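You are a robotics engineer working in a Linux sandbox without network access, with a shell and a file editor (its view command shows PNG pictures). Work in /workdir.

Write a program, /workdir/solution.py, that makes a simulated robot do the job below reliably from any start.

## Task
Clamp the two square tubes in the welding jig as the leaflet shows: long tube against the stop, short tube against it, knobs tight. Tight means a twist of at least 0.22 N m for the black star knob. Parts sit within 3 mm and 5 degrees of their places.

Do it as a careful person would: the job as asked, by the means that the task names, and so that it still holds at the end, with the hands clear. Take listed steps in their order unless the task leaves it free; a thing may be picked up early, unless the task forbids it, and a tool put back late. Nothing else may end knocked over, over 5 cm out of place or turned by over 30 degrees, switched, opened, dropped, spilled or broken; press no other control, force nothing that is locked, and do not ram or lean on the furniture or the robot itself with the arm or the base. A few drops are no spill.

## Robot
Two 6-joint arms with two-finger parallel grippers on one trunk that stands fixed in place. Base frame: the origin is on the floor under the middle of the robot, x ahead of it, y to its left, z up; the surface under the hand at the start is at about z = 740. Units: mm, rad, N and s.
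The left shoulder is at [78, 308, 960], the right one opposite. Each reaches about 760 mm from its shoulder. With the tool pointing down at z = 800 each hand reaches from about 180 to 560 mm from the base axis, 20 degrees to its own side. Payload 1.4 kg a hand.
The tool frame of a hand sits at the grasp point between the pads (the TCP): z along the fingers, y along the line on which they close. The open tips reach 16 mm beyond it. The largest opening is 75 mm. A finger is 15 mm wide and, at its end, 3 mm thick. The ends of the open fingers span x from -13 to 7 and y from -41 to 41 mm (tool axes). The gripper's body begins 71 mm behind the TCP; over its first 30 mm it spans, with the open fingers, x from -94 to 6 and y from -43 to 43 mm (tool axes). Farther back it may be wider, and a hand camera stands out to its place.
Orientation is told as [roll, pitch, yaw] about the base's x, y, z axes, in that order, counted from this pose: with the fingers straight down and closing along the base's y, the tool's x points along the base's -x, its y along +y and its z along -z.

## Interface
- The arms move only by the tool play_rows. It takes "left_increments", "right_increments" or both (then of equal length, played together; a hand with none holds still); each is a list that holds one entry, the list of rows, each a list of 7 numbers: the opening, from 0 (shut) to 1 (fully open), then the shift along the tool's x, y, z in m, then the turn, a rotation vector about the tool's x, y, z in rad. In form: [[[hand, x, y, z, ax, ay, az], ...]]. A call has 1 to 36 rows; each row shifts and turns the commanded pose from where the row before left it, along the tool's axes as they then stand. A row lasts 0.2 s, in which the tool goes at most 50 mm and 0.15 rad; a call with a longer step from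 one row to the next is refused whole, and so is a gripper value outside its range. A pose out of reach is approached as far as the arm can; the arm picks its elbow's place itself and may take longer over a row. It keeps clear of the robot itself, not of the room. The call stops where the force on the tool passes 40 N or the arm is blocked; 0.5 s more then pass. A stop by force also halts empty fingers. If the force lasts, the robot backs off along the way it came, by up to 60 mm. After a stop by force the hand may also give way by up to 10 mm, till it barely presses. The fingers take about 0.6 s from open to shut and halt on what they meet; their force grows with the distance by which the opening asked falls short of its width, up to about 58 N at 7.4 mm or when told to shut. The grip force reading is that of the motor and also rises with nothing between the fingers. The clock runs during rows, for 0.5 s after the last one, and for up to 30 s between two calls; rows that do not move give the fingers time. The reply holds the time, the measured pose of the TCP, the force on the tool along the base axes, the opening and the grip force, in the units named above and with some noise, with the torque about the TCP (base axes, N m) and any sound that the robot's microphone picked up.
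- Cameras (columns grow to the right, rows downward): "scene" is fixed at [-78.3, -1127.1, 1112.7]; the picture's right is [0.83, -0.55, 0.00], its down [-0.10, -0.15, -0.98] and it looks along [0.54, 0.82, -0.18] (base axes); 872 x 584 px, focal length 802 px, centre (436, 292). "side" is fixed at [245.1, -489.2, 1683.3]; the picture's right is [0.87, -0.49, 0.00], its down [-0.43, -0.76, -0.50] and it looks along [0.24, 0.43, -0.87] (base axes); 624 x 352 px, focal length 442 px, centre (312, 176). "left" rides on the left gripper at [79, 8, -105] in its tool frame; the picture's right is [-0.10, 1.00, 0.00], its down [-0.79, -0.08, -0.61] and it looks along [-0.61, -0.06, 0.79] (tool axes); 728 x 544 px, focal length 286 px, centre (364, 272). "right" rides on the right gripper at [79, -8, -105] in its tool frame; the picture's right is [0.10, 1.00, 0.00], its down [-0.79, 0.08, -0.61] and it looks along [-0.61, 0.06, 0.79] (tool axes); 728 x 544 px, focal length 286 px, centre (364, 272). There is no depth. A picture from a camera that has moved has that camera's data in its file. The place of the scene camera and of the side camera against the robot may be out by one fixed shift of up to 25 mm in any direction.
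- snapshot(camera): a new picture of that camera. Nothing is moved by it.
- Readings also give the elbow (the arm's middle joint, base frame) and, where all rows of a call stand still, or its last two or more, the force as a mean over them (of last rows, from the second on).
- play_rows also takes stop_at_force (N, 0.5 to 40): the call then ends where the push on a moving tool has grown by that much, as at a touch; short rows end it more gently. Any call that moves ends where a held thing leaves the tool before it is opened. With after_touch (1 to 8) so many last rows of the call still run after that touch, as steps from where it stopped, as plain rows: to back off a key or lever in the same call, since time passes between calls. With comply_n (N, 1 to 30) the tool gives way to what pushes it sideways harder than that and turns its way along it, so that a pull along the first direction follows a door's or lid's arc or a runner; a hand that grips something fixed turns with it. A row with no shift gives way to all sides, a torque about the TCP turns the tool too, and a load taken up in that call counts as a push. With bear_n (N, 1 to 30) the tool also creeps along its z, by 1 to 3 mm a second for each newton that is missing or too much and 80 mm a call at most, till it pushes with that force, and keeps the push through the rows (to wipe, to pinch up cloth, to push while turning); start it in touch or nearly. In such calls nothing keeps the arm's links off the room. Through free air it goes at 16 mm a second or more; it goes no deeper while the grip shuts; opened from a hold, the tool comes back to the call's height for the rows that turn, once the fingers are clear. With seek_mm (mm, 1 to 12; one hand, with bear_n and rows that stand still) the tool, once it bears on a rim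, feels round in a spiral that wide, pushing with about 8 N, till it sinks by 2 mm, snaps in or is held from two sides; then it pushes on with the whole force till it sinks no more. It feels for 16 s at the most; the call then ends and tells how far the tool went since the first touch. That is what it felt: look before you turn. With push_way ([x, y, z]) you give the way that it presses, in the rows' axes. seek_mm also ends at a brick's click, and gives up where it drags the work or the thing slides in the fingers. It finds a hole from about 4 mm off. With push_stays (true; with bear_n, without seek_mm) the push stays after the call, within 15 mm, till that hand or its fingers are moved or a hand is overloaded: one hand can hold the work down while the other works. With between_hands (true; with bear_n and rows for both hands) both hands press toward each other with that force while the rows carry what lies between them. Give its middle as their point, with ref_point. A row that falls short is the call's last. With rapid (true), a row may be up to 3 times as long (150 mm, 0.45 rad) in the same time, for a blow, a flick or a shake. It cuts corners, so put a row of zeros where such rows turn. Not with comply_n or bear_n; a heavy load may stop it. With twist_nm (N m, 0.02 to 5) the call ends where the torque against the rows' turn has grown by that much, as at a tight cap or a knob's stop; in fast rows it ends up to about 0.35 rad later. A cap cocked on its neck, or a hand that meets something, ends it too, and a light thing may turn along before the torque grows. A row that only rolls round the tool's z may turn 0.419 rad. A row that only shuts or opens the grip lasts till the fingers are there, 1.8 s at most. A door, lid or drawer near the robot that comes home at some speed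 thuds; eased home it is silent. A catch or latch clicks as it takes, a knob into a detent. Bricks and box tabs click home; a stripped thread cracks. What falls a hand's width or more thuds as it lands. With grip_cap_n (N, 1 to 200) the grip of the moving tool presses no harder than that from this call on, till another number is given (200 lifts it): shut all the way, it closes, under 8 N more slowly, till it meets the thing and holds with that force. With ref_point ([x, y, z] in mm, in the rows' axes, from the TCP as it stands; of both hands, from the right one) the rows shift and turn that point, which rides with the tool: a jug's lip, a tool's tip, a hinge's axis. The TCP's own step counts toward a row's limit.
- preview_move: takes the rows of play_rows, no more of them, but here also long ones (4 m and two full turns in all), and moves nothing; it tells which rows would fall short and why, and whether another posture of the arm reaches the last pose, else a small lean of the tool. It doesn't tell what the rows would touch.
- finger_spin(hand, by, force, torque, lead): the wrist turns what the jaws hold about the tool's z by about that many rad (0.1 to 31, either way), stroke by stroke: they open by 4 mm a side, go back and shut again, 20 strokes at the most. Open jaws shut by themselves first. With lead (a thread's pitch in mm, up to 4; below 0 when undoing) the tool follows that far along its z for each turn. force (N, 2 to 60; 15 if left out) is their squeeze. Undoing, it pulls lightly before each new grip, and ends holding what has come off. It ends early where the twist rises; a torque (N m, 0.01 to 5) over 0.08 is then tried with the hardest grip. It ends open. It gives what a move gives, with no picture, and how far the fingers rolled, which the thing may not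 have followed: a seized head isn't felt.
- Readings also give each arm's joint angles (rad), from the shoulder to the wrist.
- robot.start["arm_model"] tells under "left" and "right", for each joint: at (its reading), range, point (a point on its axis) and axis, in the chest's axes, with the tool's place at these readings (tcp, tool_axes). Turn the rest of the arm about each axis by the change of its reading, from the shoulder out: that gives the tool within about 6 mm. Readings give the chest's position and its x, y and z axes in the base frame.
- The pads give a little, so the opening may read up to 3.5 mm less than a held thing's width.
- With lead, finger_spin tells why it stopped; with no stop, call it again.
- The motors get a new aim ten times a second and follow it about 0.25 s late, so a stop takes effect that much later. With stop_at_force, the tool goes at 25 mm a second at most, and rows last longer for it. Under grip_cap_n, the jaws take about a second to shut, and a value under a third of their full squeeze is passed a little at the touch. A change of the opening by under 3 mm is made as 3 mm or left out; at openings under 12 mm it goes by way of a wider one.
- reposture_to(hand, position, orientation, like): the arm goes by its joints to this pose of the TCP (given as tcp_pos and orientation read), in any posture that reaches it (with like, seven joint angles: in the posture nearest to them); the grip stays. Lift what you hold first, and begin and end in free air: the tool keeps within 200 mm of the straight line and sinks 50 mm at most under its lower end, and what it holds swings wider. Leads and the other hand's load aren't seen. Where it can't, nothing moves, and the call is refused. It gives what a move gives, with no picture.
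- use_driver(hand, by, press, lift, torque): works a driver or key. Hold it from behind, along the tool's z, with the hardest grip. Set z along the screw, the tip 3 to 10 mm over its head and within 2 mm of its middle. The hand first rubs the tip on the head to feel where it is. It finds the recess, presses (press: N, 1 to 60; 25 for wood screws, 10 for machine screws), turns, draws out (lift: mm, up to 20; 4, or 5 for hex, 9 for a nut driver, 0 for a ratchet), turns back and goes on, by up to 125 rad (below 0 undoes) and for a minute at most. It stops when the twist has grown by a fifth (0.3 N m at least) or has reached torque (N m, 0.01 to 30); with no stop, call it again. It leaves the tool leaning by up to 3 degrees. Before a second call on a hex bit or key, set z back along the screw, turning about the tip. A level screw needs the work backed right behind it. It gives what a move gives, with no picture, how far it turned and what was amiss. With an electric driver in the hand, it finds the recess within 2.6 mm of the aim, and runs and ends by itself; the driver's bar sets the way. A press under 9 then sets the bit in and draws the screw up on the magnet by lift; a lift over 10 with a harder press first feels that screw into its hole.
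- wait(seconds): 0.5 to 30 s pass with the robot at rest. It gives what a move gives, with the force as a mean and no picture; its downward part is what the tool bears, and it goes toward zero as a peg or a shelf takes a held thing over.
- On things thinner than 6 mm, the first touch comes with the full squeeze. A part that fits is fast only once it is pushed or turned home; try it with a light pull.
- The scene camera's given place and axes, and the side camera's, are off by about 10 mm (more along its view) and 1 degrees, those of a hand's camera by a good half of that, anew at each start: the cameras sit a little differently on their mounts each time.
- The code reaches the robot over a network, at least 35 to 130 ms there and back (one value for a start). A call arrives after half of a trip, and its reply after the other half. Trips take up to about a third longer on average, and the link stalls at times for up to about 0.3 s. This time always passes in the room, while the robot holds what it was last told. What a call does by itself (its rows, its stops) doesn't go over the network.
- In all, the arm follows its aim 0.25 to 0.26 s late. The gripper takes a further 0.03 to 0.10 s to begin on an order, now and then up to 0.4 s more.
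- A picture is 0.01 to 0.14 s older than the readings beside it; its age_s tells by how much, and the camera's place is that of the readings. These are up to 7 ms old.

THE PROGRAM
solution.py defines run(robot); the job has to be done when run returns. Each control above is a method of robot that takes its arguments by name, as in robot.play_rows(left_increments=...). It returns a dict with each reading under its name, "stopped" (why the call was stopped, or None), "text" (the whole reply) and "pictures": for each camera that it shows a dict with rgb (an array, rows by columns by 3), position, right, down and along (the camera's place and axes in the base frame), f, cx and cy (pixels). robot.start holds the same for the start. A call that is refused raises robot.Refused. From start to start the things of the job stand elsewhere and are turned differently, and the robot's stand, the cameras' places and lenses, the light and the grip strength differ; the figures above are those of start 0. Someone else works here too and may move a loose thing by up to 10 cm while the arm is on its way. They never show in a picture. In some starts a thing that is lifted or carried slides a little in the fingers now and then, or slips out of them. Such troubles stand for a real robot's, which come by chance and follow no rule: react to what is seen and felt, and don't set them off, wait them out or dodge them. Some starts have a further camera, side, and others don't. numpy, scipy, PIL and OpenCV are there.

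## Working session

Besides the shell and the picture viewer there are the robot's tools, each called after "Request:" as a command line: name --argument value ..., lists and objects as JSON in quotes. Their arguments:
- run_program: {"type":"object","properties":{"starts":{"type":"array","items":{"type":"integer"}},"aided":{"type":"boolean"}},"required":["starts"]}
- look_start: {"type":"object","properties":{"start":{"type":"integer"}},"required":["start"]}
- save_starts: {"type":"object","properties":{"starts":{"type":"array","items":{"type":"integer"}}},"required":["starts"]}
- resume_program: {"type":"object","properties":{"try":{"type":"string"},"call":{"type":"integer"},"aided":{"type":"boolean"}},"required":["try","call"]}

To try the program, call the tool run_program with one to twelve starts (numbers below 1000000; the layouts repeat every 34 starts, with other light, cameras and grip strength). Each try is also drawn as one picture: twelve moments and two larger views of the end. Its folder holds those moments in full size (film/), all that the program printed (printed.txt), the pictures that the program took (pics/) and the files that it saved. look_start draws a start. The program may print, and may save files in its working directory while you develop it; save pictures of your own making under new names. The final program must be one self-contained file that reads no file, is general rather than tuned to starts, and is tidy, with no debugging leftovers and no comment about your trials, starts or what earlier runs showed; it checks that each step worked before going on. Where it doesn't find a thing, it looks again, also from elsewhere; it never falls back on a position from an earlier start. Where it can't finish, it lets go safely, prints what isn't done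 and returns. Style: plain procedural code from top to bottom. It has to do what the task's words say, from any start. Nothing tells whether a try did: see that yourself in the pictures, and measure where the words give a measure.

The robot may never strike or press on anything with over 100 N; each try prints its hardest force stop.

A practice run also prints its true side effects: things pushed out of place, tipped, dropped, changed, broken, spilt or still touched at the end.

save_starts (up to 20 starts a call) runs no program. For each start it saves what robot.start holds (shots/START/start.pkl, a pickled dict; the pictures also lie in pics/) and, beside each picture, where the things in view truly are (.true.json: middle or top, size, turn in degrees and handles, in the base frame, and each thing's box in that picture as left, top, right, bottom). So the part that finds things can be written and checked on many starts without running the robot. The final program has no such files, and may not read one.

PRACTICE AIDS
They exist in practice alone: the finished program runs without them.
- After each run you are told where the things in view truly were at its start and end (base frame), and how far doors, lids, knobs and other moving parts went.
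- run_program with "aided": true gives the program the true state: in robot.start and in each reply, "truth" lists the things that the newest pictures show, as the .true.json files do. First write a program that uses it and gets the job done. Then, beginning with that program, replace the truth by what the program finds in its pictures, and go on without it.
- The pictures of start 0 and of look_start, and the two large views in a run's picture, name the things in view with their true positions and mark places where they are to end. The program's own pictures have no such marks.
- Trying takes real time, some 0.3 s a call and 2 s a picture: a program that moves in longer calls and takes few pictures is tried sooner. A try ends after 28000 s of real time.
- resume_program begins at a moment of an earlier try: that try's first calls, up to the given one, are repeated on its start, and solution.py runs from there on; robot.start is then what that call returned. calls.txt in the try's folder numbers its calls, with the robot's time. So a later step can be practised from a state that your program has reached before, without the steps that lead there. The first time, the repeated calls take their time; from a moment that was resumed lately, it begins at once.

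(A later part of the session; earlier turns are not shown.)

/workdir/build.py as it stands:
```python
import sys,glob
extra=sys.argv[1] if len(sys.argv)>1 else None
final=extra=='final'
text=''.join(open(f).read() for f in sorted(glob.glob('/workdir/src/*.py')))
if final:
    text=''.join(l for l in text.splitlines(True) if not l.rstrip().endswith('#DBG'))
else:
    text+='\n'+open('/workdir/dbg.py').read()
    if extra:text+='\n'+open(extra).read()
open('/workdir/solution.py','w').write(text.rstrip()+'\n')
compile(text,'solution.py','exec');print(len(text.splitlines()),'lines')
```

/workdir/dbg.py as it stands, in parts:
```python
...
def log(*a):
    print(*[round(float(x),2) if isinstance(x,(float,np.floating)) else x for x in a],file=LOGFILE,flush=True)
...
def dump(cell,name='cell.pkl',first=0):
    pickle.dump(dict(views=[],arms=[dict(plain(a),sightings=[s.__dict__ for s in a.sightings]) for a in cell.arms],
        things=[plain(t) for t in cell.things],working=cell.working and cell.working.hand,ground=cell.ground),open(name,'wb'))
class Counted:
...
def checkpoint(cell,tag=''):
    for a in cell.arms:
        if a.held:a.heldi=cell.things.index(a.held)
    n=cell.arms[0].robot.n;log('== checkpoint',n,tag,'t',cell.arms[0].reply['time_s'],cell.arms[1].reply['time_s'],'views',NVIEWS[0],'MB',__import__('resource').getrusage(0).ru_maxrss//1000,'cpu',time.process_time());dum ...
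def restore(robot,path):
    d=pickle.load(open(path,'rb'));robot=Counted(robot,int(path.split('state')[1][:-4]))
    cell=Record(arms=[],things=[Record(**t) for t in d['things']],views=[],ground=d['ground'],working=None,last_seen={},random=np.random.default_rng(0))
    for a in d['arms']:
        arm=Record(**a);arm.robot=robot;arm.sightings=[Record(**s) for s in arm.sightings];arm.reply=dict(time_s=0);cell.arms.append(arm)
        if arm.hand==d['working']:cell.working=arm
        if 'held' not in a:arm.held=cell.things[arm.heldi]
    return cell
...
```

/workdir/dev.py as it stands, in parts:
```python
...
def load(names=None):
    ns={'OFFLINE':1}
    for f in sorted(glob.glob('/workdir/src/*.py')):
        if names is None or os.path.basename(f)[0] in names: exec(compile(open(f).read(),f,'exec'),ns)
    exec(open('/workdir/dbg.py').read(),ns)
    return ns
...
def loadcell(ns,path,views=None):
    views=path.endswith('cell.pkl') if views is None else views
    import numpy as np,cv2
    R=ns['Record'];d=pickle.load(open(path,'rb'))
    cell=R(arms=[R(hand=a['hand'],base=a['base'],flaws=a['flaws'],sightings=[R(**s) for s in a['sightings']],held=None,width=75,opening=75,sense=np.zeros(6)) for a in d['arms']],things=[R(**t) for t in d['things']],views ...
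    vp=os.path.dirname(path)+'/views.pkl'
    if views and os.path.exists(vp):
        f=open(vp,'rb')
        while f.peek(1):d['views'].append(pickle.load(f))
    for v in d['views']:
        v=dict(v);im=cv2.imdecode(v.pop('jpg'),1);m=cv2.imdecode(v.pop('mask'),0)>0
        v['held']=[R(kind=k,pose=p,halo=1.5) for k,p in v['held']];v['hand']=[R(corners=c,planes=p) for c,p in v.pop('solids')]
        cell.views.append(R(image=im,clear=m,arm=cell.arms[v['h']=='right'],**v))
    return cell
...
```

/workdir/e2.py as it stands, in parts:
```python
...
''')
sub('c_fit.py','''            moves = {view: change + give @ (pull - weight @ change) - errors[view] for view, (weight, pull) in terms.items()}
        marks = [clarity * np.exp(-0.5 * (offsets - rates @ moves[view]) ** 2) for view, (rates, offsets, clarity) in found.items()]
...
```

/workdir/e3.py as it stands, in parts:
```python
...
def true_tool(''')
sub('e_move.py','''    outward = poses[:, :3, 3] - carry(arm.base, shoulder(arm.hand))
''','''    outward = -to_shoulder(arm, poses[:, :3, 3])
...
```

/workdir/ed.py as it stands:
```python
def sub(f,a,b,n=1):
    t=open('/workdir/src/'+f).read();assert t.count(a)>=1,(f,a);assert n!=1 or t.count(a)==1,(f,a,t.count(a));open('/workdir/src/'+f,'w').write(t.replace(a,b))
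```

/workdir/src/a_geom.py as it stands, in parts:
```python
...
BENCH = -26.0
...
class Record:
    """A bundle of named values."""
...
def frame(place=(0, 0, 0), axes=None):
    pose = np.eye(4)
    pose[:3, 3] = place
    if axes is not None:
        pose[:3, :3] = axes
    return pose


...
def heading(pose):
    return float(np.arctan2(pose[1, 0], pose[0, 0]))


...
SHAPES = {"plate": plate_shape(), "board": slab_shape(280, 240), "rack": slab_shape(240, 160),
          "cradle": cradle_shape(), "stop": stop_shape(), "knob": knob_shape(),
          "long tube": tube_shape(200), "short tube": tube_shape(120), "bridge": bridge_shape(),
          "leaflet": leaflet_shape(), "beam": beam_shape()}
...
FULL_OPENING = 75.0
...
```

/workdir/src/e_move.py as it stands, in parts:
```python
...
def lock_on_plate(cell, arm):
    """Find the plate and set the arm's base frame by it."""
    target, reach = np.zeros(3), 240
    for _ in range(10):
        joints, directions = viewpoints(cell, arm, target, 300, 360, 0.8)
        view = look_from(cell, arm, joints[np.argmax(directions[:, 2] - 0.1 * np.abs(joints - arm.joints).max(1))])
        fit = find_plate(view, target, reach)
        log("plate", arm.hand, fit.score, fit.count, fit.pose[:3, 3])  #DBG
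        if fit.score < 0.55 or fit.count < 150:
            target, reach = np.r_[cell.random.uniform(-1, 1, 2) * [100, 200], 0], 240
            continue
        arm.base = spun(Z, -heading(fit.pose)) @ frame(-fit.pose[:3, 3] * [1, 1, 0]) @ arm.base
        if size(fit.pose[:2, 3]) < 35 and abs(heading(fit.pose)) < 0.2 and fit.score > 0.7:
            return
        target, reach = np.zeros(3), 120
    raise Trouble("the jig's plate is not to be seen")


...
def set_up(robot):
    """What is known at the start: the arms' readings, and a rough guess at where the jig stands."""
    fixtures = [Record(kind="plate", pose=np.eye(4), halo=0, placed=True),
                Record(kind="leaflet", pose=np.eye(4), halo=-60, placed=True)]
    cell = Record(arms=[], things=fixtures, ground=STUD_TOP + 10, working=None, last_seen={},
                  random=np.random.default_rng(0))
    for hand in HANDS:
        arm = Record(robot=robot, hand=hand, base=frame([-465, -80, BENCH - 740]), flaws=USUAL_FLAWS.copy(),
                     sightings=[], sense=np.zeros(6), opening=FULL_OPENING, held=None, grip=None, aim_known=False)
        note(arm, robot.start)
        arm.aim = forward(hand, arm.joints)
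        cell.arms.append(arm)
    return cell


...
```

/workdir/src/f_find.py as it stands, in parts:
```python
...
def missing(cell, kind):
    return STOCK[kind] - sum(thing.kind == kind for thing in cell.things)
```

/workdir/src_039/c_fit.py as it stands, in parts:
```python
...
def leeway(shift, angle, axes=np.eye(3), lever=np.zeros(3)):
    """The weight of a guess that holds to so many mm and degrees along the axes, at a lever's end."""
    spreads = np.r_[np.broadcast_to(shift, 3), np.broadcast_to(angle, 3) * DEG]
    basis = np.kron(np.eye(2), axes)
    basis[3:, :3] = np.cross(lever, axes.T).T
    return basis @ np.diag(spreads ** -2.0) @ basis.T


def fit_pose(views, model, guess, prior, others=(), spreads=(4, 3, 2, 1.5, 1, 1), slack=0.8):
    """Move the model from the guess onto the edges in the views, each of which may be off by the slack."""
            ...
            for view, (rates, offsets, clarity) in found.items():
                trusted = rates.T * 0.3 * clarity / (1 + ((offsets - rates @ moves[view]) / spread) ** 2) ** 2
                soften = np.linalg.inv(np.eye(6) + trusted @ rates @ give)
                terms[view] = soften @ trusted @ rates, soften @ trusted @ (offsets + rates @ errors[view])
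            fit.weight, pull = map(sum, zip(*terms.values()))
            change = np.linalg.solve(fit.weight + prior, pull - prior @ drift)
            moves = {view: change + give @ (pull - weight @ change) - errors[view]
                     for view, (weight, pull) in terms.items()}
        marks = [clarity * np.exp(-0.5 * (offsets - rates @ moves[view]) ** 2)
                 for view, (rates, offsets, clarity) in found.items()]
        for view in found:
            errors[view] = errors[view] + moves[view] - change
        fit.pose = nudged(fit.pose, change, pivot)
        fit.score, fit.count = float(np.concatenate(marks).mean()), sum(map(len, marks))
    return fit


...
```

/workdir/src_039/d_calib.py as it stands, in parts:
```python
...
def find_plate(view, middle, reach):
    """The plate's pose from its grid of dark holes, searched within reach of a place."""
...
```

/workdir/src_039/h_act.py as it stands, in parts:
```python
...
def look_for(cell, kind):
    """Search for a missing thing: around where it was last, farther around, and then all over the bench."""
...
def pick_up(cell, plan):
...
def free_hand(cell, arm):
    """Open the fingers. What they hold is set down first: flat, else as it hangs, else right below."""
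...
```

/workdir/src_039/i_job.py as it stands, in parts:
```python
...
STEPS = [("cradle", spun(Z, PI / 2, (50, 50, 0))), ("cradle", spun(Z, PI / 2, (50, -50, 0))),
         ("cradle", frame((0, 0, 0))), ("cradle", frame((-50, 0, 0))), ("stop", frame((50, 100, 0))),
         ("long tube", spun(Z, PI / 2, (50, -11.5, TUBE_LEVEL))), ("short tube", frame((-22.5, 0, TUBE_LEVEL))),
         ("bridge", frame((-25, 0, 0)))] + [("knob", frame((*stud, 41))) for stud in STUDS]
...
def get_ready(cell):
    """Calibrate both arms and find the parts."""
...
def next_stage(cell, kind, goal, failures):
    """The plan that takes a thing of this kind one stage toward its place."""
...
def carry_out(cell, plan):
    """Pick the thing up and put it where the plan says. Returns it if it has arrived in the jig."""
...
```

Request:
run_program --starts '[206]'

```text
start 206: the program ran to its end; ended at 111 s after 75 calls; force stops 0; side effects: none; picture: runs/044_start206/film.png
truly, at the start (base frame, mm): fixture plate middle [540.0, 180.0, 781.0], turned -90.0 degrees; blue tube cradle middle [331.0, 266.0, 760.0], turned 180.0 degrees; blue tube cradle middle [350.0, 478.0, 760.0], turned -56.0 degrees; blue tube cradle middle [520.0, 480.0, 762.0], turned -90.0 degrees; blue tube cradle middle [520.0, 400.0, 762.0], turned -90.0 degrees; orange end stop middle [600.0, 440.0, 767.0], turned -90.0 degrees; long square tube middle [620.0, -115.0, 770.0], turned -90.0 degrees; short square tube middle [555.0, -115.0, 770.0], turned -90.0 degrees; red clamp bridge middle [496.0, -73.0, 778.0], turned 83.0 degrees; black star knob middle [335.0, -52.0, 754.0], turned 43.0 degrees; black star knob middle [397.0, -194.0, 772.0], turned -80.0 degrees; locator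 rack middle [520.0, 440.0, 749.0], turned -90.0 degrees; tube board middle [510.0, -115.0, 749.0], turned -90.0 degrees
truly, at the end (base frame, mm): fixture plate middle [540.0, 180.0, 781.0], turned -90.0 degrees; blue tube cradle middle [331.0, 266.0, 760.0], turned 180.0 degrees; blue tube cradle middle [350.0, 478.0, 760.0], turned -56.0 degrees; blue tube cradle middle [520.0, 480.0, 762.0], turned -90.0 degrees; blue tube cradle middle [520.0, 400.0, 762.0], turned -90.0 degrees; orange end stop middle [600.0, 440.0, 767.0], turned -90.0 degrees; long square tube middle [620.0, -115.0, 770.0], turned -90.0 degrees; short square tube middle [555.0, -115.0, 770.0], turned -90.0 degrees; red clamp bridge middle [496.0, -73.0, 778.0], turned 83.0 degrees; black star knob middle [335.0, -52.0, 754.0], turned 43.0 degrees; black star knob middle [397.0, -194.0, 772.0], turned -80.0 degrees; tube board middle [510.0, -115.0, 749.0], turned -90.0 degrees; locator rack middle [520.0, 440.0, 749.0], turned -90.0 degrees
TROUBLE the jig's plate is not to be seen
```

```bash
cd /workdir && cat runs/044_start206/log.txt; echo; grep -h "^plate" runs/03[1689]*/log.txt runs/042*/log.txt | awk '{print $3}' | sort -n | awk '{a[NR]=$1} END{print NR, a[1],a[2],a[3],a[4],a[5],a[8],a[12],a[20],a[40],a[int(NR/2)]}'; for d in runs/03[1689]* runs/042*; do echo -n "$d "; grep -c "^plate" $d/log.txt; done | awk '$2>3'
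```

```text
plate right 0.87 470 [83.03 95.38  0.97]
plate right 0.87 522 [-2.19 -1.86  0.89]
gauge right 0.9 490 [-4.74  8.54  3.88]
gauge right 0.88 482 [ 2.23 -2.79 -5.44]
gauge right 0.89 461 [ 0.09  0.5  -0.71]
gauge right 0.91 455 [0.14 0.46 0.07]
gauge right 0.9 471 [ 0.53 -0.02  0.93]
gauge right 0.92 438 [ 0.11  0.22 -0.05]
gauge right 0.92 477 [-0.01  0.3   0.58]
gauge right 0.9 457 [ 1.09 -0.04  0.1 ]
gauge right 0.92 464 [0.18 0.07 0.67]
gauge right 0.9 417 [-0.02  0.33  0.58]
gauge right 0.91 419 [ 0.71 -0.44  0.56]
gauge right 0.9 498 [-0.91  0.83  0.76]
flaws 0.56 [ 11.27 -16.92   0.18] [-0.3  -1.38 -0.14  0.46  0.67 -0.83  3.02 -1.86  0.03  0.03  0.24  0.85 -0.08 -0.01 -0.01 -0.01 -0.05 -0.05] [-2.5  -1.67 -1.02] [ 0.13 -0.12  0.13]
plate left 0.67 458 [-8.37  2.8   1.15]
plate left 0.68 512 [-1.93 -0.29  0.73]
plate left 0.68 474 [ 0.43 -0.28 -0.37]
plate left 0.67 514 [-0.9   1.59  0.6 ]
plate left 0.68 512 [ 0.53 -0.03  0.3 ]
plate left 0.67 509 [-0.96 -0.44  0.19]
plate left 0.66 494 [1.25 0.16 1.16]
plate left 0.67 521 [-0.52 -0.03  0.86]
plate left 0.68 464 [ 0.8  -2.2  -0.44]
plate left 0.66 509 [-0.73  2.17  0.65]

139 0.65 0.68 0.7 0.71 0.72 0.73 0.75 0.79 0.85 0.9
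runs/036_start116 5
runs/039_start133 4
```

```bash
cd /workdir && python3 - <<'EOF'
import glob,re,numpy as np
rows=[]
for d in sorted(glob.glob('runs/03[1689]*')+glob.glob('runs/04[24]*')+glob.glob('runs/02[68]*')):
    try:L=open(d+'/log.txt').read().split('\n')
    except:continue
    for h in('left','right'):
        g=[float(l.split()[2]) for l in L if l.startswith('gauge '+h)]
        p=[float(l.split()[2]) for l in L if l.startswith('plate '+h)]
        kinds=('cradle','stop') if h=='left' else('long tube','short tube','bridge','knob')
        end=[i for i,l in enumerate(L) if ' ready ' in l];end=end[0] if end else len(L)
        c={}
        for l in L[:end]:
            m=re.match(r'   cand (.*?) (False|True) .*score ([\d.]+)',l)
            if m and m[1] in kinds:c.setdefault(m[1],[]).append(float(m[3]))
        if p:rows.append((np.median(p),np.median(g) if g else 0,min(g) if g else 0,d[5:],h,c))
rows.sort(key=lambda r:r[0])
print(len(rows))
for r in rows[:16]+rows[60:64]+rows[-3:]:print(*r)
EOF
```

```text
134
0.67 0 0 044_start206 left {}
0.7 0.75 0.7 036_start116 right {'bridge': [0.82], 'long tube': [0.89], 'short tube': [0.81], 'knob': [0.69, 0.37, 0.34, 0.32, 0.37, 0.26, 0.25, 0.26, 0.34, 0.43, 0.45, 0.32, 0.41, 0.35, 0.33, 0.36, 0.4, 0.28, 0.3, 0.33, 0.39, 0.78]}
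0.71 0.785 0.74 028_start16 left {'cradle': [0.75, 0.71, 0.74, 0.72], 'stop': [0.86]}
0.71 0.76 0.7 031_start108 left {'cradle': [0.71, 0.7, 0.75, 0.73], 'stop': [0.62, 0.66]}
0.715 0.81 0.76 036_start112 right {'bridge': [0.85], 'long tube': [0.82], 'short tube': [0.82], 'knob': [0.76, 0.65]}
0.72 0.76 0.74 026_start16 left {'cradle': [0.73, 0.69, 0.74, 0.74], 'stop': [0.84]}
0.72 0.8200000000000001 0.79 028_start33 right {'bridge': [0.83], 'long tube': [0.86], 'short tube': [0.81], 'knob': [0.76, 0.75]}
0.73 0.805 0.72 039_start132 right {'bridge': [0.8], 'long tube': [0.77], 'short tube': [0.82], 'knob': [0.56, 0.7]}
0.75 0.82 0.74 031_start107 left {'cradle': [0.72, 0.73, 0.7, 0.75], 'stop': [0.65]}
0.75 0.84 0.78 039_start129 right {'bridge': [0.85], 'long tube': [0.79], 'short tube': [0.83], 'knob': [0.73, 0.74]}
0.755 0.795 0.75 026_start18 right {'bridge': [0.81], 'long tube': [0.85], 'short tube': [0.86], 'knob': [0.74, 0.76]}
0.755 0.845 0.81 038_start120 right {'bridge': [0.84], 'long tube': [0.82], 'short tube': [0.85], 'knob': [0.71, 0.73]}
0.77 0.825 0.79 036_start110 right {'bridge': [0.83], 'long tube': [0.85], 'short tube': [0.83], 'knob': [0.73, 0.76]}
0.77 0.83 0.8 038_start151 right {'bridge': [0.81], 'long tube': [0.8], 'short tube': [0.8], 'knob': [0.67, 0.69]}
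0.78 0.815 0.75 028_start29 left {'cradle': [0.79, 0.74, 0.74, 0.76], 'stop': [0.81]}
0.78 0.815 0.76 038_start127 left {'cradle': [0.75, 0.79, 0.74, 0.73], 'stop': [0.86]}
0.89 0.91 0.89 028_start21 left {'cradle': [0.82, 0.85, 0.79, 0.78], 'stop': [0.91]}
0.89 0.94 0.9 028_start25 left {'cradle': [0.82, 0.83, 0.81, 0.84], 'stop': [0.84]}
0.89 0.93 0.9 031_start100 left {'cradle': [0.85, 0.83, 0.82, 0.79], 'stop': [0.88]}
0.89 0.925 0.89 036_start112 left {'cradle': [0.84, 0.84, 0.8, 0.79], 'stop': [0.83]}
0.96 0.96 0.93 026_start19 right {'bridge': [0.92], 'long tube': [0.87], 'short tube': [0.85], 'knob': [0.82, 0.78]}
0.96 0.96 0.93 036_start113 right {'bridge': [0.92], 'long tube': [0.85], 'short tube': [0.83], 'knob': [0.81, 0.82]}
0.97 0.965 0.93 036_start118 left {'cradle': [0.87, 0.85, 0.83, 0.83], 'stop': [0.89]}
```

```bash
cd /workdir && cat > t65.py <<'EOF'
from dev import *
ns=load();globals().update(ns)
def sharp(im,a,s):return cv2.addWeighted(im,1+a,cv2.GaussianBlur(im,(0,0),s),-a,0)
for p,h in (('044_start206','left'),('036_start116','right'),('031_start108','left'),('039_start132','right'),('038_start127','left'),('031_start100','left'),('036_start118','left')):
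    c=loadcell(ns,'runs/%s/cell.pkl'%p);vs=[v for v in c.views[:54] if v.arm.hand==h][1:4];del c.views
    poses=[find_plate(v,np.zeros(3),30).pose for v in vs];orig=[v.image for v in vs]
    print(p,h)
    for s in (1.0,1.5,2.0):
        out=[]
        for a in (0,.5,1,1.5,2,3,4):
            sc=[];fs=[]
            for v,im,q in zip(vs,orig,poses):
                v.image=sharp(im,a,s);sc.append(fit_pose([v],SHAPES['plate'],q,leeway(5,2),slack=0).score)
                fs+=[fit_pose([v],SHAPES['cradle'],frame([x,y,BENCH+16]),leeway(4,5),slack=0).score for x,y in((150,0),(140,80),(-130,40),(160,-70),(-125,-50))]
            out.append('%.2f/%.2f'%(np.mean(sc),np.mean(fs)))
        print('  ',s,*out)
EOF
python3 t65.py
```

```text
044_start206 left
   1.0 0.68/0.06 0.70/0.08 0.72/0.10 0.74/0.12 0.76/0.14 0.79/0.19 0.81/0.23
   1.5 0.68/0.06 0.71/0.09 0.75/0.11 0.78/0.14 0.80/0.16 0.82/0.21 0.83/0.27
   2.0 0.68/0.06 0.72/0.09 0.76/0.11 0.79/0.14 0.81/0.17 0.82/0.23 0.82/0.29
036_start116 right
   1.0 0.69/0.12 0.71/0.15 0.74/0.18 0.76/0.21 0.78/0.23 0.80/0.30 0.82/0.36
   1.5 0.69/0.12 0.72/0.15 0.76/0.19 0.78/0.23 0.80/0.27 0.82/0.34 0.83/0.41
   2.0 0.69/0.12 0.72/0.16 0.76/0.20 0.79/0.24 0.80/0.28 0.81/0.36 0.82/0.42
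031_start108 left
   1.0 0.74/0.14 0.76/0.21 0.78/0.26 0.79/0.32 0.81/0.36 0.83/0.45 0.85/0.52
   1.5 0.74/0.14 0.77/0.22 0.79/0.29 0.81/0.36 0.83/0.41 0.86/0.50 0.86/0.55
   2.0 0.74/0.14 0.77/0.23 0.80/0.31 0.83/0.37 0.85/0.42 0.86/0.51 0.87/0.56
039_start132 right
   1.0 0.76/0.05 0.78/0.07 0.80/0.08 0.82/0.09 0.83/0.11 0.84/0.14 0.86/0.18
   1.5 0.76/0.05 0.79/0.07 0.82/0.08 0.83/0.10 0.84/0.12 0.86/0.16 0.86/0.21
   2.0 0.76/0.05 0.79/0.07 0.82/0.09 0.84/0.11 0.84/0.13 0.85/0.18 0.85/0.22
038_start127 left
   1.0 0.80/0.09 0.82/0.12 0.84/0.16 0.85/0.20 0.86/0.23 0.88/0.30 0.89/0.37
   1.5 0.80/0.09 0.83/0.13 0.85/0.18 0.87/0.23 0.88/0.27 0.89/0.35 0.90/0.42
   2.0 0.80/0.09 0.84/0.14 0.86/0.19 0.87/0.24 0.88/0.28 0.89/0.37 0.89/0.44
031_start100 left
   1.0 0.92/0.13 0.93/0.16 0.94/0.19 0.94/0.22 0.95/0.25 0.95/0.31 0.95/0.36
   1.5 0.92/0.13 0.94/0.17 0.94/0.21 0.95/0.24 0.95/0.28 0.95/0.35 0.95/0.40
   2.0 0.92/0.13 0.94/0.17 0.94/0.21 0.95/0.25 0.95/0.30 0.94/0.36 0.94/0.41
036_start118 left
   1.0 0.95/0.10 0.95/0.12 0.96/0.14 0.96/0.17 0.96/0.19 0.96/0.24 0.96/0.28
   1.5 0.95/0.10 0.95/0.13 0.96/0.15 0.96/0.18 0.96/0.21 0.96/0.27 0.96/0.32
   2.0 0.95/0.10 0.95/0.13 0.96/0.16 0.96/0.20 0.96/0.22 0.96/0.28 0.96/0.34
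```

```bash
cd /workdir && python3 - <<'EOF'
from ed import sub
sub('c_fit.py','''        marks = [clarity * np.exp(-0.5 * (offsets - rates @ moves[view]) ** 2)
''','''        marks = [clarity / view.arm.sharpness * np.exp(-0.5 * (offsets - rates @ moves[view]) ** 2)
''')
sub('e_move.py','''    """Find the plate and set the arm's base frame by it."""
    target, reach = np.zeros(3), 240
    for _ in range(10):''','''    """Find the plate, set the arm's base frame by it, and judge by its edges how sharp the camera is."""
    target, reach = np.zeros(3), 240
    for attempt in range(10):''')
sub('e_move.py','''        if fit.score < 0.55 or fit.count < 150:
            target''','''        if fit.score < min(0.55, 0.7 - 0.04 * attempt) or fit.count < 150:
            target''')
sub('e_move.py','''abs(heading(fit.pose)) < 0.2 and fit.score > 0.7:
            return''','''abs(heading(fit.pose)) < 0.2 and fit.score > 0.74 - 0.04 * attempt:
            arm.sharpness = np.clip(fit.score / 0.89, 0.7, 1) ** 0.5
            return''')
sub('e_move.py','''                     sightings=[], sense=np.zeros(6), opening=FULL_OPENING, held=None, grip=None, aim_known=False)''','''                     sightings=[], sharpness=1, sense=np.zeros(6), opening=FULL_OPENING, held=None, grip=None,
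                     aim_known=False)''')
s=open('dev.py').read()
s=s.replace("    vp=os.path.dirname(path)+'/views.pkl'\n","""    vp=os.path.dirname(path)+'/views.pkl'
    L=open(os.path.dirname(path)+'/log.txt').read().split('\\n')
    for a in cell.arms:
        p=[float(l.split()[2]) for l in L if l.startswith('plate '+a.hand)]
        a.sharpness=np.clip(p[-1]/.89,.7,1)**.5 if p and not os.environ.get('RAW') else 1
""")
open('dev.py','w').write(s)
s=open('dbg.py').read()
s=s.replace("arm=Record(**a);","arm=Record(**{'sharpness':1,**a});")
open('dbg.py','w').write(s)
EOF
cat t55.py; sed -n '/^def lock_on_plate/,/^def gauge_arm/p' src/e_move.py
```

```text
from dev import *
ns=load();globals().update(ns)
from multiprocessing import Pool
def first(path):return min(glob.glob(f'{path}/state*.pkl'),key=lambda f:int(f.split('state')[-1][:-4]))
def job(path):
    c=loadcell(ns,first(path),True);recal(ns,c);vs=c.views[:51];c.views=None
    out=[];ns['log']=lambda *a:out.append(a)
    tv=functools.lru_cache(lambda z: top_view(vs, z, WORK_LOW, WORK_HIGH, 2.5))
    t0=time.time();L=likely_places(c,'knob',tv,WORK_LOW,2.5)
    L=[(p,a) for p,a in L if all(distance_from(t,p)>2 for t in c.things if t.kind not in SUPPORTS)]
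    for odd,n in ((False,24),(True,3)):
        for p,a in L[:n]:identify(c,vs,'knob',p,a,odd)
    R=sorted([(round(a[5],2),a[6],round(a[8],2),a[2],a[9].round(),round(a[10])) for a in out if a[6]>130 and a[8]>.15],key=lambda r:-r[0])
    return path,time.time()-t0,R[:3]
if __name__=='__main__':
    with Pool(2) as P:
        for r in P.imap(job,[p for a in sys.argv[1:] for p in sorted(glob.glob(f'runs/{a}_start*')) if os.path.exists(p+'/views.pkl')]):print(r[0][-3:],round(r[1]),*r[2],flush=True)
def lock_on_plate(cell, arm):
    """Find the plate, set the arm's base frame by it, and judge by its edges how sharp the camera is."""
    target, reach = np.zeros(3), 240
    for attempt in range(10):
        joints, directions = viewpoints(cell, arm, target, 300, 360, 0.8)
        view = look_from(cell, arm, joints[np.argmax(directions[:, 2] - 0.1 * np.abs(joints - arm.joints).max(1))])
        fit = find_plate(view, target, reach)
        log("plate", arm.hand, fit.score, fit.count, fit.pose[:3, 3])  #DBG
        if fit.score < min(0.55, 0.7 - 0.04 * attempt) or fit.count < 150:
            target, reach = np.r_[cell.random.uniform(-1, 1, 2) * [100, 200], 0], 240
            continue
        arm.base = spun(Z, -heading(fit.pose)) @ frame(-fit.pose[:3, 3] * [1, 1, 0]) @ arm.base
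        if size(fit.pose[:2, 3]) < 35 and abs(heading(fit.pose)) < 0.2 and fit.score > 0.74 - 0.04 * attempt:
            arm.sharpness = np.clip(fit.score / 0.89, 0.7, 1) ** 0.5
            return
        target, reach = np.zeros(3), 120
    raise Trouble("the jig's plate is not to be seen")


def gauge_arm(cell, arm):
```

```bash
cd /workdir && python3 - <<'EOF'
from ed import sub
sub('e_move.py','fit.score < min(0.55, 0.7 - 0.04 * attempt) or','fit.score < 0.55 or')
EOF
sed -i "s#glob.glob(f'runs/{a}_start\*')#glob.glob(f'runs/{a}*')#" t55.py
B="036_start116 031_start108 036_start112 039_start132 031_start107 039_start129 038_start120 036_start110 038_start151 038_start127"
OMP_NUM_THREADS=1 python3 t55.py $B | cut -c1-220; for b in $B; do echo runs/$b; done | xargs -n 5 -P 2 env OMP_NUM_THREADS=1 python3 t11.py
```

```text
116 42 (0.62, 597, 0.52, False, array([-236., -366.,   -9.]), 90) (0.5, 694, 0.7, False, array([ 248., -105.,  -13.]), 3) (0.46, 537, 1.09, False, array([-140.,  191.,   -9.]), 90)
108 42 (0.56, 433, 0.61, True, array([239., -51., -16.]), 52) (0.5, 571, 0.55, False, array([230., -51., -10.]), 62) (0.49, 385, 0.67, False, array([-71., 374., -11.]), 66)
112 32 (0.36, 491, 0.24, False, array([101., 267., -11.]), 65) (0.32, 552, 0.33, False, array([50., 54., 15.]), 69) (0.32, 547, 0.19, False, array([ -6., 333., -13.]), 1)
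132 26 (0.38, 480, 0.33, False, array([221., -18., -10.]), 89) (0.35, 559, 0.21, False, array([221., -54., -10.]), 93) (0.28, 593, 0.3, False, array([50., 54., 16.]), 94)
107 35 (0.32, 456, 0.32, False, array([ 113., -250.,  -10.]), 85) (0.28, 554, 0.61, False, array([-59.,  -2.,  15.]), 86) (0.28, 307, 0.3, False, array([103., 283., -13.]), 67)
129 38 (0.39, 488, 1.57, False, array([-23., 218.,   5.]), 4) (0.38, 491, 1.39, False, array([-23., 290.,   6.]), 5) (0.37, 379, 0.29, False, array([-186., -290.,  -10.]), 58)
120 49 (0.47, 329, 0.47, False, array([ 115., -312.,  -12.]), 62) (0.46, 310, 0.47, False, array([ 116., -314.,  -13.]), 62) (0.42, 472, 1.33, True, array([-240., -576.,  -24.]), 78)
110 23 (0.3, 390, 0.48, False, array([-166., -383.,  -13.]), 90) (0.29, 554, 0.26, False, array([ 45., -50.,  16.]), 90) (0.29, 622, 0.35, False, array([-47.,   4.,  16.]), 92)
151 42 (0.37, 399, 0.53, False, array([-184., -311.,  -12.]), 2) (0.36, 490, 0.38, False, array([-107., -175.,   -9.]), 92) (0.36, 303, 0.58, False, array([-171., -355.,  -12.]), 67)
127 43 (0.32, 407, 0.49, False, array([-169., -330.,  -11.]), 70) (0.3, 436, 0.36, False, array([-174., -272.,  -11.]), 71) (0.29, 583, 0.46, False, array([-54.,   4.,  14.]), 68)
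129 25s 
116 32s 
120 23s 
108 23s 
110 23s 
112 22s 
151 23s 
132 21s 
127 22s 
107 22s 
```

```bash
cd /workdir && cat > x12.py <<'EOF'
def run(robot):
    robot=Counted(robot);cell=set_up(robot)
    try:
        get_ready(cell);checkpoint(cell,'ready')
        kind,goal=STEPS[5];failures=[]
        for _ in range(6):
            if missing(cell,kind):look_for(cell,kind)
            plan=next_stage(cell,kind,goal,failures)
            if plan.direct and plan.cost<7:break
            try:
                if plan.direct:
                    pick_up(cell,plan);free_hand(cell,plan.arm)
                else:carry_out(cell,plan)
            except Trouble as t:
                print('again',t);log('SETBACK',t);failures.append(plan);free_hand(cell,cell.working)
            checkpoint(cell,'stage')
    except Trouble as t:print('TROUBLE',t)
    finally:dump(cell)
EOF
python3 build.py x12.py
```

```text
2200 lines
```

Request:
run_program --starts '[0,34,68,204,238,206]'

```text
start 0: the program ran to its end; ended at 247 s after 126 calls; force stops 0; side effects: none; picture: runs/045_start0/film.png
truly, at the start (base frame, mm): fixture plate middle [540.0, -20.0, 781.0], turned -90.0 degrees; blue tube cradle middle [446.0, 432.0, 760.0], turned 145.0 degrees; blue tube cradle middle [440.0, 200.0, 762.0], turned -90.0 degrees; blue tube cradle middle [520.0, 280.0, 762.0], turned -90.0 degrees; blue tube cradle middle [520.0, 200.0, 762.0], turned -90.0 degrees; orange end stop middle [754.0, 242.0, 765.0], turned -154.0 degrees; long square tube middle [714.0, -324.0, 752.0], turned 103.0 degrees; short square tube middle [559.0, -319.0, 770.0], turned -93.0 degrees; red clamp bridge middle [505.0, -282.0, 778.0], turned 81.0 degrees; black star knob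 middle [385.0, -284.0, 772.0], turned -124.0 degrees; black star knob middle [521.0, -415.0, 772.0], turned 81.0 degrees; tube board middle [514.0, -316.0, 749.0], turned -93.0 degrees; locator rack middle [520.0, 240.0, 749.0], turned -90.0 degrees
truly, at the end (base frame, mm): fixture plate middle [540.0, -20.0, 781.0], turned -90.0 degrees; blue tube cradle middle [446.0, 432.0, 760.0], turned 145.0 degrees; blue tube cradle middle [440.0, 200.0, 762.0], turned -90.0 degrees; blue tube cradle middle [520.0, 280.0, 762.0], turned -90.0 degrees; blue tube cradle middle [520.0, 200.0, 762.0], turned -90.0 degrees; orange end stop middle [754.0, 242.0, 765.0], turned -154.0 degrees; long square tube middle [421.0, 3.0, 752.0], turned -90.0 degrees; short square tube middle [559.0, -319.0, 770.0], turned -93.0 degrees; red clamp bridge middle [505.0, -282.0, 778.0], turned 81.0 degrees; black star knob middle [385.0, -284.0, 772.0], turned -124.0 degrees; black star knob middle [521.0, -415.0, 772.0], turned 81.0 degrees; locator rack middle [520.0, 240.0, 749.0], turned -90.0 degrees; tube board middle [514.0, -316.0, 749.0], turned -93.0 degrees

start 34: the program ran to its end; ended at 263 s after 139 calls; force stops 0; side effects: none; picture: runs/045_start34/film.png
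truly, at the start (base frame, mm): fixture plate middle [540.0, -20.0, 781.0], turned -90.0 degrees; blue tube cradle middle [446.0, 432.0, 760.0], turned 145.0 degrees; blue tube cradle middle [440.0, 200.0, 762.0], turned -90.0 degrees; blue tube cradle middle [520.0, 280.0, 762.0], turned -90.0 degrees; blue tube cradle middle [520.0, 200.0, 762.0], turned -90.0 degrees; orange end stop middle [754.0, 242.0, 765.0], turned -154.0 degrees; long square tube middle [714.0, -324.0, 752.0], turned 103.0 degrees; short square tube middle [559.0, -319.0, 770.0], turned -93.0 degrees; red clamp bridge middle [505.0, -282.0, 778.0], turned 81.0 degrees; black star knob middle [385.0, -284.0, 772.0], turned -124.0 degrees; black star knob middle [521.0, -415.0, 772.0], turned 81.0 degrees; locator rack middle [520.0, 240.0, 749.0], turned -90.0 degrees; tube board middle [514.0, -316.0, 749.0], turned -93.0 degrees
truly, at the end (base frame, mm): fixture plate middle [540.0, -20.0, 781.0], turned -90.0 degrees; blue tube cradle middle [446.0, 432.0, 760.0], turned 145.0 degrees; blue tube cradle middle [440.0, 200.0, 762.0], turned -90.0 degrees; blue tube cradle middle [520.0, 280.0, 762.0], turned -90.0 degrees; blue tube cradle middle [520.0, 200.0, 762.0], turned -90.0 degrees; orange end stop middle [754.0, 242.0, 765.0], turned -154.0 degrees; long square tube middle [419.0, 26.0, 752.0], turned -97.0 degrees; short square tube middle [554.0, -320.0, 770.0], turned -93.0 degrees; red clamp bridge middle [500.0, -283.0, 778.0], turned 81.0 degrees; black star knob middle [380.0, -286.0, 772.0], turned -124.0 degrees; black star knob middle [517.0, -417.0, 772.0], turned 81.0 degrees; locator rack middle [520.0, 240.0, 749.0], turned -90.0 degrees; tube board middle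 [508.0, -318.0, 749.0], turned -93.0 degrees
again the long tube was not gripped as meant

start 68: the program ran to its end; ended at 240 s after 126 calls; force stops 0; side effects: none; picture: runs/045_start68/film.png
truly, at the start (base frame, mm): fixture plate middle [540.0, -20.0, 781.0], turned -90.0 degrees; blue tube cradle middle [446.0, 432.0, 760.0], turned 145.0 degrees; blue tube cradle middle [440.0, 200.0, 762.0], turned -90.0 degrees; blue tube cradle middle [520.0, 280.0, 762.0], turned -90.0 degrees; blue tube cradle middle [520.0, 200.0, 762.0], turned -90.0 degrees; orange end stop middle [754.0, 242.0, 765.0], turned -154.0 degrees; long square tube middle [714.0, -324.0, 752.0], turned 103.0 degrees; short square tube middle [559.0, -319.0, 770.0], turned -93.0 degrees; red clamp bridge middle [505.0, -282.0, 778.0], turned 81.0 degrees; black star knob middle [385.0, -284.0, 772.0], turned -124.0 degrees; black star knob middle [521.0, -415.0, 772.0], turned 81.0 degrees; locator rack middle [520.0, 240.0, 749.0], turned -90.0 degrees; tube board middle [514.0, -316.0, 749.0], turned -93.0 degrees
truly, at the end (base frame, mm): fixture plate middle [540.0, -20.0, 781.0], turned -90.0 degrees; blue tube cradle middle [446.0, 432.0, 760.0], turned 145.0 degrees; blue tube cradle middle [440.0, 200.0, 762.0], turned -90.0 degrees; blue tube cradle middle [520.0, 280.0, 762.0], turned -90.0 degrees; blue tube cradle middle [520.0, 200.0, 762.0], turned -90.0 degrees; orange end stop middle [754.0, 242.0, 765.0], turned -154.0 degrees; long square tube middle [417.0, 38.0, 752.0], turned -95.0 degrees; short square tube middle [558.0, -319.0, 770.0], turned -93.0 degrees; red clamp bridge middle [504.0, -282.0, 778.0], turned 82.0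 degrees; black star knob middle [383.0, -285.0, 772.0], turned -124.0 degrees; black star knob middle [520.0, -415.0, 772.0], turned 81.0 degrees; locator rack middle [520.0, 240.0, 749.0], turned -90.0 degrees; tube board middle [513.0, -316.0, 749.0], turned -93.0 degrees

start 204: the program ran to its end; ended at 237 s after 125 calls; force stops 0; side effects: none; picture: runs/045_start204/film.png
truly, at the start (base frame, mm): fixture plate middle [540.0, -20.0, 781.0], turned -90.0 degrees; blue tube cradle middle [446.0, 432.0, 760.0], turned 145.0 degrees; blue tube cradle middle [440.0, 200.0, 762.0], turned -90.0 degrees; blue tube cradle middle [520.0, 280.0, 762.0], turned -90.0 degrees; blue tube cradle middle [520.0, 200.0, 762.0], turned -90.0 degrees; orange end stop middle [754.0, 242.0, 765.0], turned -154.0 degrees; long square tube middle [714.0, -324.0, 752.0], turned 103.0 degrees; short square tube middle [559.0, -319.0, 770.0], turned -93.0 degrees; red clamp bridge middle [505.0, -282.0, 778.0], turned 81.0 degrees; black star knob middle [385.0, -284.0, 772.0], turned -124.0 degrees; black star knob middle [521.0, -415.0, 772.0], turned 81.0 degrees; locator rack middle [520.0, 240.0, 749.0], turned -90.0 degrees; tube board middle [514.0, -316.0, 749.0], turned -93.0 degrees
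truly, at the end (base frame, mm): fixture plate middle [540.0, -20.0, 781.0], turned -90.0 degrees; blue tube cradle middle [446.0, 432.0, 760.0], turned 145.0 degrees; blue tube cradle middle [440.0, 200.0, 762.0], turned -90.0 degrees; blue tube cradle middle [520.0, 280.0, 762.0], turned -90.0 degrees; blue tube cradle middle [520.0, 200.0, 762.0], turned -90.0 degrees; orange end stop middle [754.0, 242.0, 765.0], turned -154.0 degrees; long square tube middle [418.0, 33.0, 752.0], turned -96.0 degrees; short square tube middle [559.0, -319.0, 770.0], turned -93.0 degrees; red clamp bridge middle [505.0, -282.0, 778.0], turned 81.0 degrees; black star knob middle [385.0, -284.0, 772.0], turned -124.0 degrees; black star knob middle [521.0, -415.0, 772.0], turned 81.0 degrees; locator rack middle [520.0, 240.0, 749.0], turned -90.0 degrees; tube board middle [514.0, -316.0, 749.0], turned -93.0 degrees

start 238: the program ran to its end; ended at 252 s after 130 calls; force stops 0; side effects: none; picture: runs/045_start238/film.png
truly, at the start (base frame, mm): fixture plate middle [540.0, -20.0, 781.0], turned -90.0 degrees; blue tube cradle middle [446.0, 432.0, 760.0], turned 145.0 degrees; blue tube cradle middle [440.0, 200.0, 762.0], turned -90.0 degrees; blue tube cradle middle [520.0, 280.0, 762.0], turned -90.0 degrees; blue tube cradle middle [520.0, 200.0, 762.0], turned -90.0 degrees; orange end stop middle [754.0, 242.0, 765.0], turned -154.0 degrees; long square tube middle [714.0, -324.0, 752.0], turned 103.0 degrees; short square tube middle [559.0, -319.0, 770.0], turned -93.0 degrees; red clamp bridge middle [505.0, -282.0, 778.0], turned 81.0 degrees; black star knob middle [385.0, -284.0, 772.0], turned -124.0 degrees; black star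 knob middle [521.0, -415.0, 772.0], turned 81.0 degrees; locator rack middle [520.0, 240.0, 749.0], turned -90.0 degrees; tube board middle [514.0, -316.0, 749.0], turned -93.0 degrees
truly, at the end (base frame, mm): fixture plate middle [540.0, -20.0, 781.0], turned -90.0 degrees; blue tube cradle middle [446.0, 432.0, 760.0], turned 145.0 degrees; blue tube cradle middle [440.0, 200.0, 762.0], turned -90.0 degrees; blue tube cradle middle [520.0, 280.0, 762.0], turned -90.0 degrees; blue tube cradle middle [520.0, 200.0, 762.0], turned -90.0 degrees; orange end stop middle [754.0, 242.0, 765.0], turned -154.0 degrees; long square tube middle [414.0, 25.0, 752.0], turned -96.0 degrees; short square tube middle [558.0, -319.0, 770.0], turned -93.0 degrees; red clamp bridge middle [504.0, -282.0, 778.0], turned 82.0 degrees; black star knob middle [384.0, -285.0, 772.0], turned -124.0 degrees; black star knob middle [520.0, -415.0, 772.0], turned 81.0 degrees; locator rack middle [520.0, 240.0, 749.0], turned -90.0 degrees; tube board middle [513.0, -316.0, 749.0], turned -93.0 degrees

start 206: the program ran to its end; ended at 230 s after 126 calls; force stops 0; side effects: none; picture: runs/045_start206/film.png
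truly, at the start (base frame, mm): fixture plate middle [540.0, 180.0, 781.0], turned -90.0 degrees; blue tube cradle middle [331.0, 266.0, 760.0], turned 180.0 degrees; blue tube cradle middle [350.0, 478.0, 760.0], turned -56.0 degrees; blue tube cradle middle [520.0, 480.0, 762.0], turned -90.0 degrees; blue tube cradle middle [520.0, 400.0, 762.0], turned -90.0 degrees; orange end stop middle [600.0, 440.0, 767.0], turned -90.0 degrees; long square tube middle [620.0, -115.0, 770.0], turned -90.0 degrees; short square tube middle [555.0, -115.0, 770.0], turned -90.0 degrees; red clamp bridge middle [496.0, -73.0, 778.0], turned 83.0 degrees; black star knob middle [335.0, -52.0, 754.0], turned 43.0 degrees; black star knob middle [397.0, -194.0, 772.0], turned -80.0 degrees; locator rack middle [520.0, 440.0, 749.0], turned -90.0 degrees; tube board middle [510.0, -115.0, 749.0], turned -90.0 degrees
truly, at the end (base frame, mm): fixture plate middle [540.0, 180.0, 781.0], turned -90.0 degrees; blue tube cradle middle [331.0, 266.0, 760.0], turned 180.0 degrees; blue tube cradle middle [350.0, 478.0, 760.0], turned -56.0 degrees; blue tube cradle middle [520.0, 480.0, 762.0], turned -90.0 degrees; blue tube cradle middle [520.0, 400.0, 762.0], turned -90.0 degrees; orange end stop middle [600.0, 440.0, 767.0], turned -90.0 degrees; long square tube middle [419.0, 150.0, 752.0], turned -91.0 degrees; short square tube middle [555.0, -115.0, 770.0], turned -90.0 degrees; red clamp bridge middle [496.0, -73.0, 778.0], turned 83.0 degrees; black star knob middle [335.0, -52.0, 754.0], turned 43.0 degrees; black star knob middle [397.0, -194.0, 772.0], turned -80.0 degrees; locator rack middle [520.0, 440.0, 749.0], turned -90.0 degrees; tube board middle [510.0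, -115.0, 749.0], turned -90.0 degrees
```

```bash
cd /workdir && for d in runs/045_*; do echo $d; sed -n '/^long tube/,$p' $d/log.txt | grep -v "stage\|plate\|cand\|refit [bsrkc]" | head -12 | cut -c1-170; done; grep "^plate\|cand" runs/045_start206/log.txt | cut -c1-120
```

```text
runs/045_start0
long tube right 14.14 direct 25 no 1 tilt [-48.18  19.1 ] [ 175.62 -308.14  -12.8 ] 1.61
  refit long tube 0.69 270 [ 1.74 -0.95 -2.17 -0.14  0.29 -0.31]
  at grip [ 1.37 -2.9   2.15 -0.11 -0.37 -0.23] [-5.6 -1.1  1.6] slant 27.0
  closed [ 9.24  3.91  5.91  0.63 -2.76 -0.17] 24.4 [0.3 0.7 2.7] 55.6
  in hand None 0.65 90 [-8.87  0.08 12.2   0.32 -0.32  0.91] width 24.4
long tube right 4.62 direct 25 no 1 tilt [-48.   0.] [-119.47   31.04  -13.5 ] 179.99
runs/045_start204
long tube right 14.09 direct 25 no 1 tilt [-47.98  19.36] [ 175.88 -305.83  -13.09] 1.8
  refit long tube 0.78 264 [ 2.7  -1.32 -2.66 -0.16  0.04 -0.2 ]
  at grip [ 1.24 -0.26  1.1  -0.12 -0.24 -0.17] [1.6 0.5 0.9] slant 27.0
  closed [12.41  3.05  8.77  0.55 -3.27 -0.35] 24.4 [0.5 0.3 1.6] 56.1
  in hand None 0.63 96 [-8.58 -0.01 12.75 -0.19 -3.45 -0.17] width 24.2
long tube right 4.54 direct 25 no 1 tilt [-42.   0.] [-122.47   55.02  -13.5 ] 0.0
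runs/045_start206
long tube left 10.05 direct 25 no 2 tilt [-47.85  11.44] [  80.61 -294.36    4.96] 0.81
  refit long tube 0.82 210 [-2.62 -0.01 -0.85  0.04  1.68 -0.25]
  at grip [-0.61 -0.99 -0.81  0.09 -0.04 -0.36] [ 0.8 -0.6  1. ] slant 16.0
  closed [ 5.57 -0.53 -2.12  0.21 -1.17  0.6 ] 25.1 [0.8 0.  0.9] 52.5
  in hand None 0.74 76 [-3.99  0.03  4.72  0.11 -1.24  0.41] width 25.1
long tube left 2.14 direct 25 no 0 tilt [18.  0.] [-127.44  -27.62  -13.5 ] 0.01
runs/045_start238
long tube right 14.3 direct 25 no 1 tilt [-48.13  17.99] [ 176.6  -306.07  -13.19] 0.4
  refit long tube 0.84 246 [ 2.36 -1.56 -2.29 -0.3  -0.12 -0.33]
  at grip [ 2.27 -1.09  1.91  0.11 -0.43 -0.14] [4.6 1.2 0.4] slant 27.0
  closed [12.8   3.07 11.08  0.83 -4.42 -0.52] 24.2 [-2.4 -1.   1.2] 57.4
  stopped: stopped in row 36 (right hand): the held thing left the tool; the commanded pose is now the measured one []
long tube left 4.46 direct 25 no 2 tilt [-35.76   0.18] [-125.55   44.95  -13.05] 0.3
runs/045_start34
long tube right 15.07 direct 25 no 1 tilt [-48.05  17.5 ] [ 174.18 -307.85  -13.37] 0.18
  refit long tube 0.68 231 [ 0.03 -2.44 -2.08 -0.01  0.48  0.35]
  at grip [-0.1   0.82 -5.11 -0.16  0.4  -0.13] [3.2 0.6 0.2] slant 27.0
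  closed [-0.1   0.82 -5.11 -0.16  0.4  -0.13] 44.1 [3.2 0.6 0.2] 0.4
SETBACK the long tube was not gripped as meant
long tube right 16.4 direct 25 no 0 tilt [-41.89  19.67] [ 168.27 -310.62  -13.29] 0.14
  refit long tube 0.62 187 [-0.96 -0.4  -0.56  1.46 -1.15  1.02]
  at grip [-0.52 -1.33 -1.06 -0.07  0.18 -0.09] [-2.2 -1.5  0.8] slant 27.0
  closed [12.14  3.82  5.73  1.28 -3.12 -0.53] 24.3 [ 2.3 -0.1 -1.1] 58.2
  in hand None 0.66 111 [ 6.46 -0.42  6.6   0.1   1.26  0.39] width 24.3
long tube left 4.84 direct 25 no 2 tilt [-36.   0.] [-125.42   42.38  -13.5 ] 0.01
runs/045_start68
long tube right 14.5 direct 25 no 1 tilt [-48.21  18.  ] [ 176.32 -307.33  -13.04] 0.47
  refit long tube 0.76 235 [ 4.21 -1.22 -0.54 -0.04 -1.3  -0.26]
  at grip [ 2.3   0.45  3.41  0.07 -0.43  0.07] [1.9 0.4 0.3] slant 27.0
  closed [12.93  3.51  6.18  0.86 -3.25 -0.36] 24.6 [ 3.9 -0.3  3.3] 57.4
  stopped: stopped in row 36 (right hand): the arm was blocked; the commanded pose is now the measured one []
  in hand None 0.73 93 [-1.12 -0.01  3.6  -0.17  2.4  -0.1 ] width 24.4
long tube right 4.62 direct 25 no 1 tilt [-48.   0.] [-122.47   55.02  -13.5 ] 179.99
plate right 0.87 466 [82.94 95.46  0.64]
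plate right 0.87 522 [-2.19 -2.02  0.81]
plate left 0.67 458 [-8.17  3.52  1.12]
plate left 0.67 512 [-1.88 -0.71  0.83]
plate left 0.67 474 [ 0.4  -0.36 -0.15]
   cand board False [ -30.  -292.5] score 0.84 615 tint 1.0 [ -30.37 -294.28  -16.96] 0.13
   cand rack False [-20. 260.] score 1.05 573 tint 1.0 [-20.03 259.61 -16.17] 0.06
   cand bridge False [ -42.5 -252.5] score 0.91 1608 tint 1.66 [ -44.07 -252.9    12.1 ] 0.27
   cand cradle False [-20. 300.] score 0.89 640 tint 1.1 [-20.07 300.24  -3.69] 0.5
   cand cradle False [-20. 220.] score 0.85 839 tint 1.02 [-19.88 220.16  -4.04] 0.71
   cand cradle False [-192.5  302.5] score 0.8 1003 tint 1.05 [-189.09  297.57   -5.81] 0.79
   cand cradle False [-210.    87.5] score 0.86 691 tint 1.04 [-208.84   85.32   -6.21] 0.23
   cand stop False [ 57.5 257.5] score 1.0 304 tint 1.15 [ 60.17 259.37   1.12] 0.24
   cand long tube False [  90.  -297.5] score 0.91 1476 tint 1.49 [  80.61 -294.36    3.67] 0.81
   cand short tube False [  20.  -292.5] score 0.87 823 tint 1.7 [  15.35 -294.27    3.44] 0.42
   cand knob False [-145.  -372.5] score 0.78 600 tint 1.26 [-143.34 -372.74    6.59] 0.13
   cand knob False [-197.5 -225. ] score 0.76 512 tint 0.81 [-205.36 -231.8   -11.54] 0.6
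```

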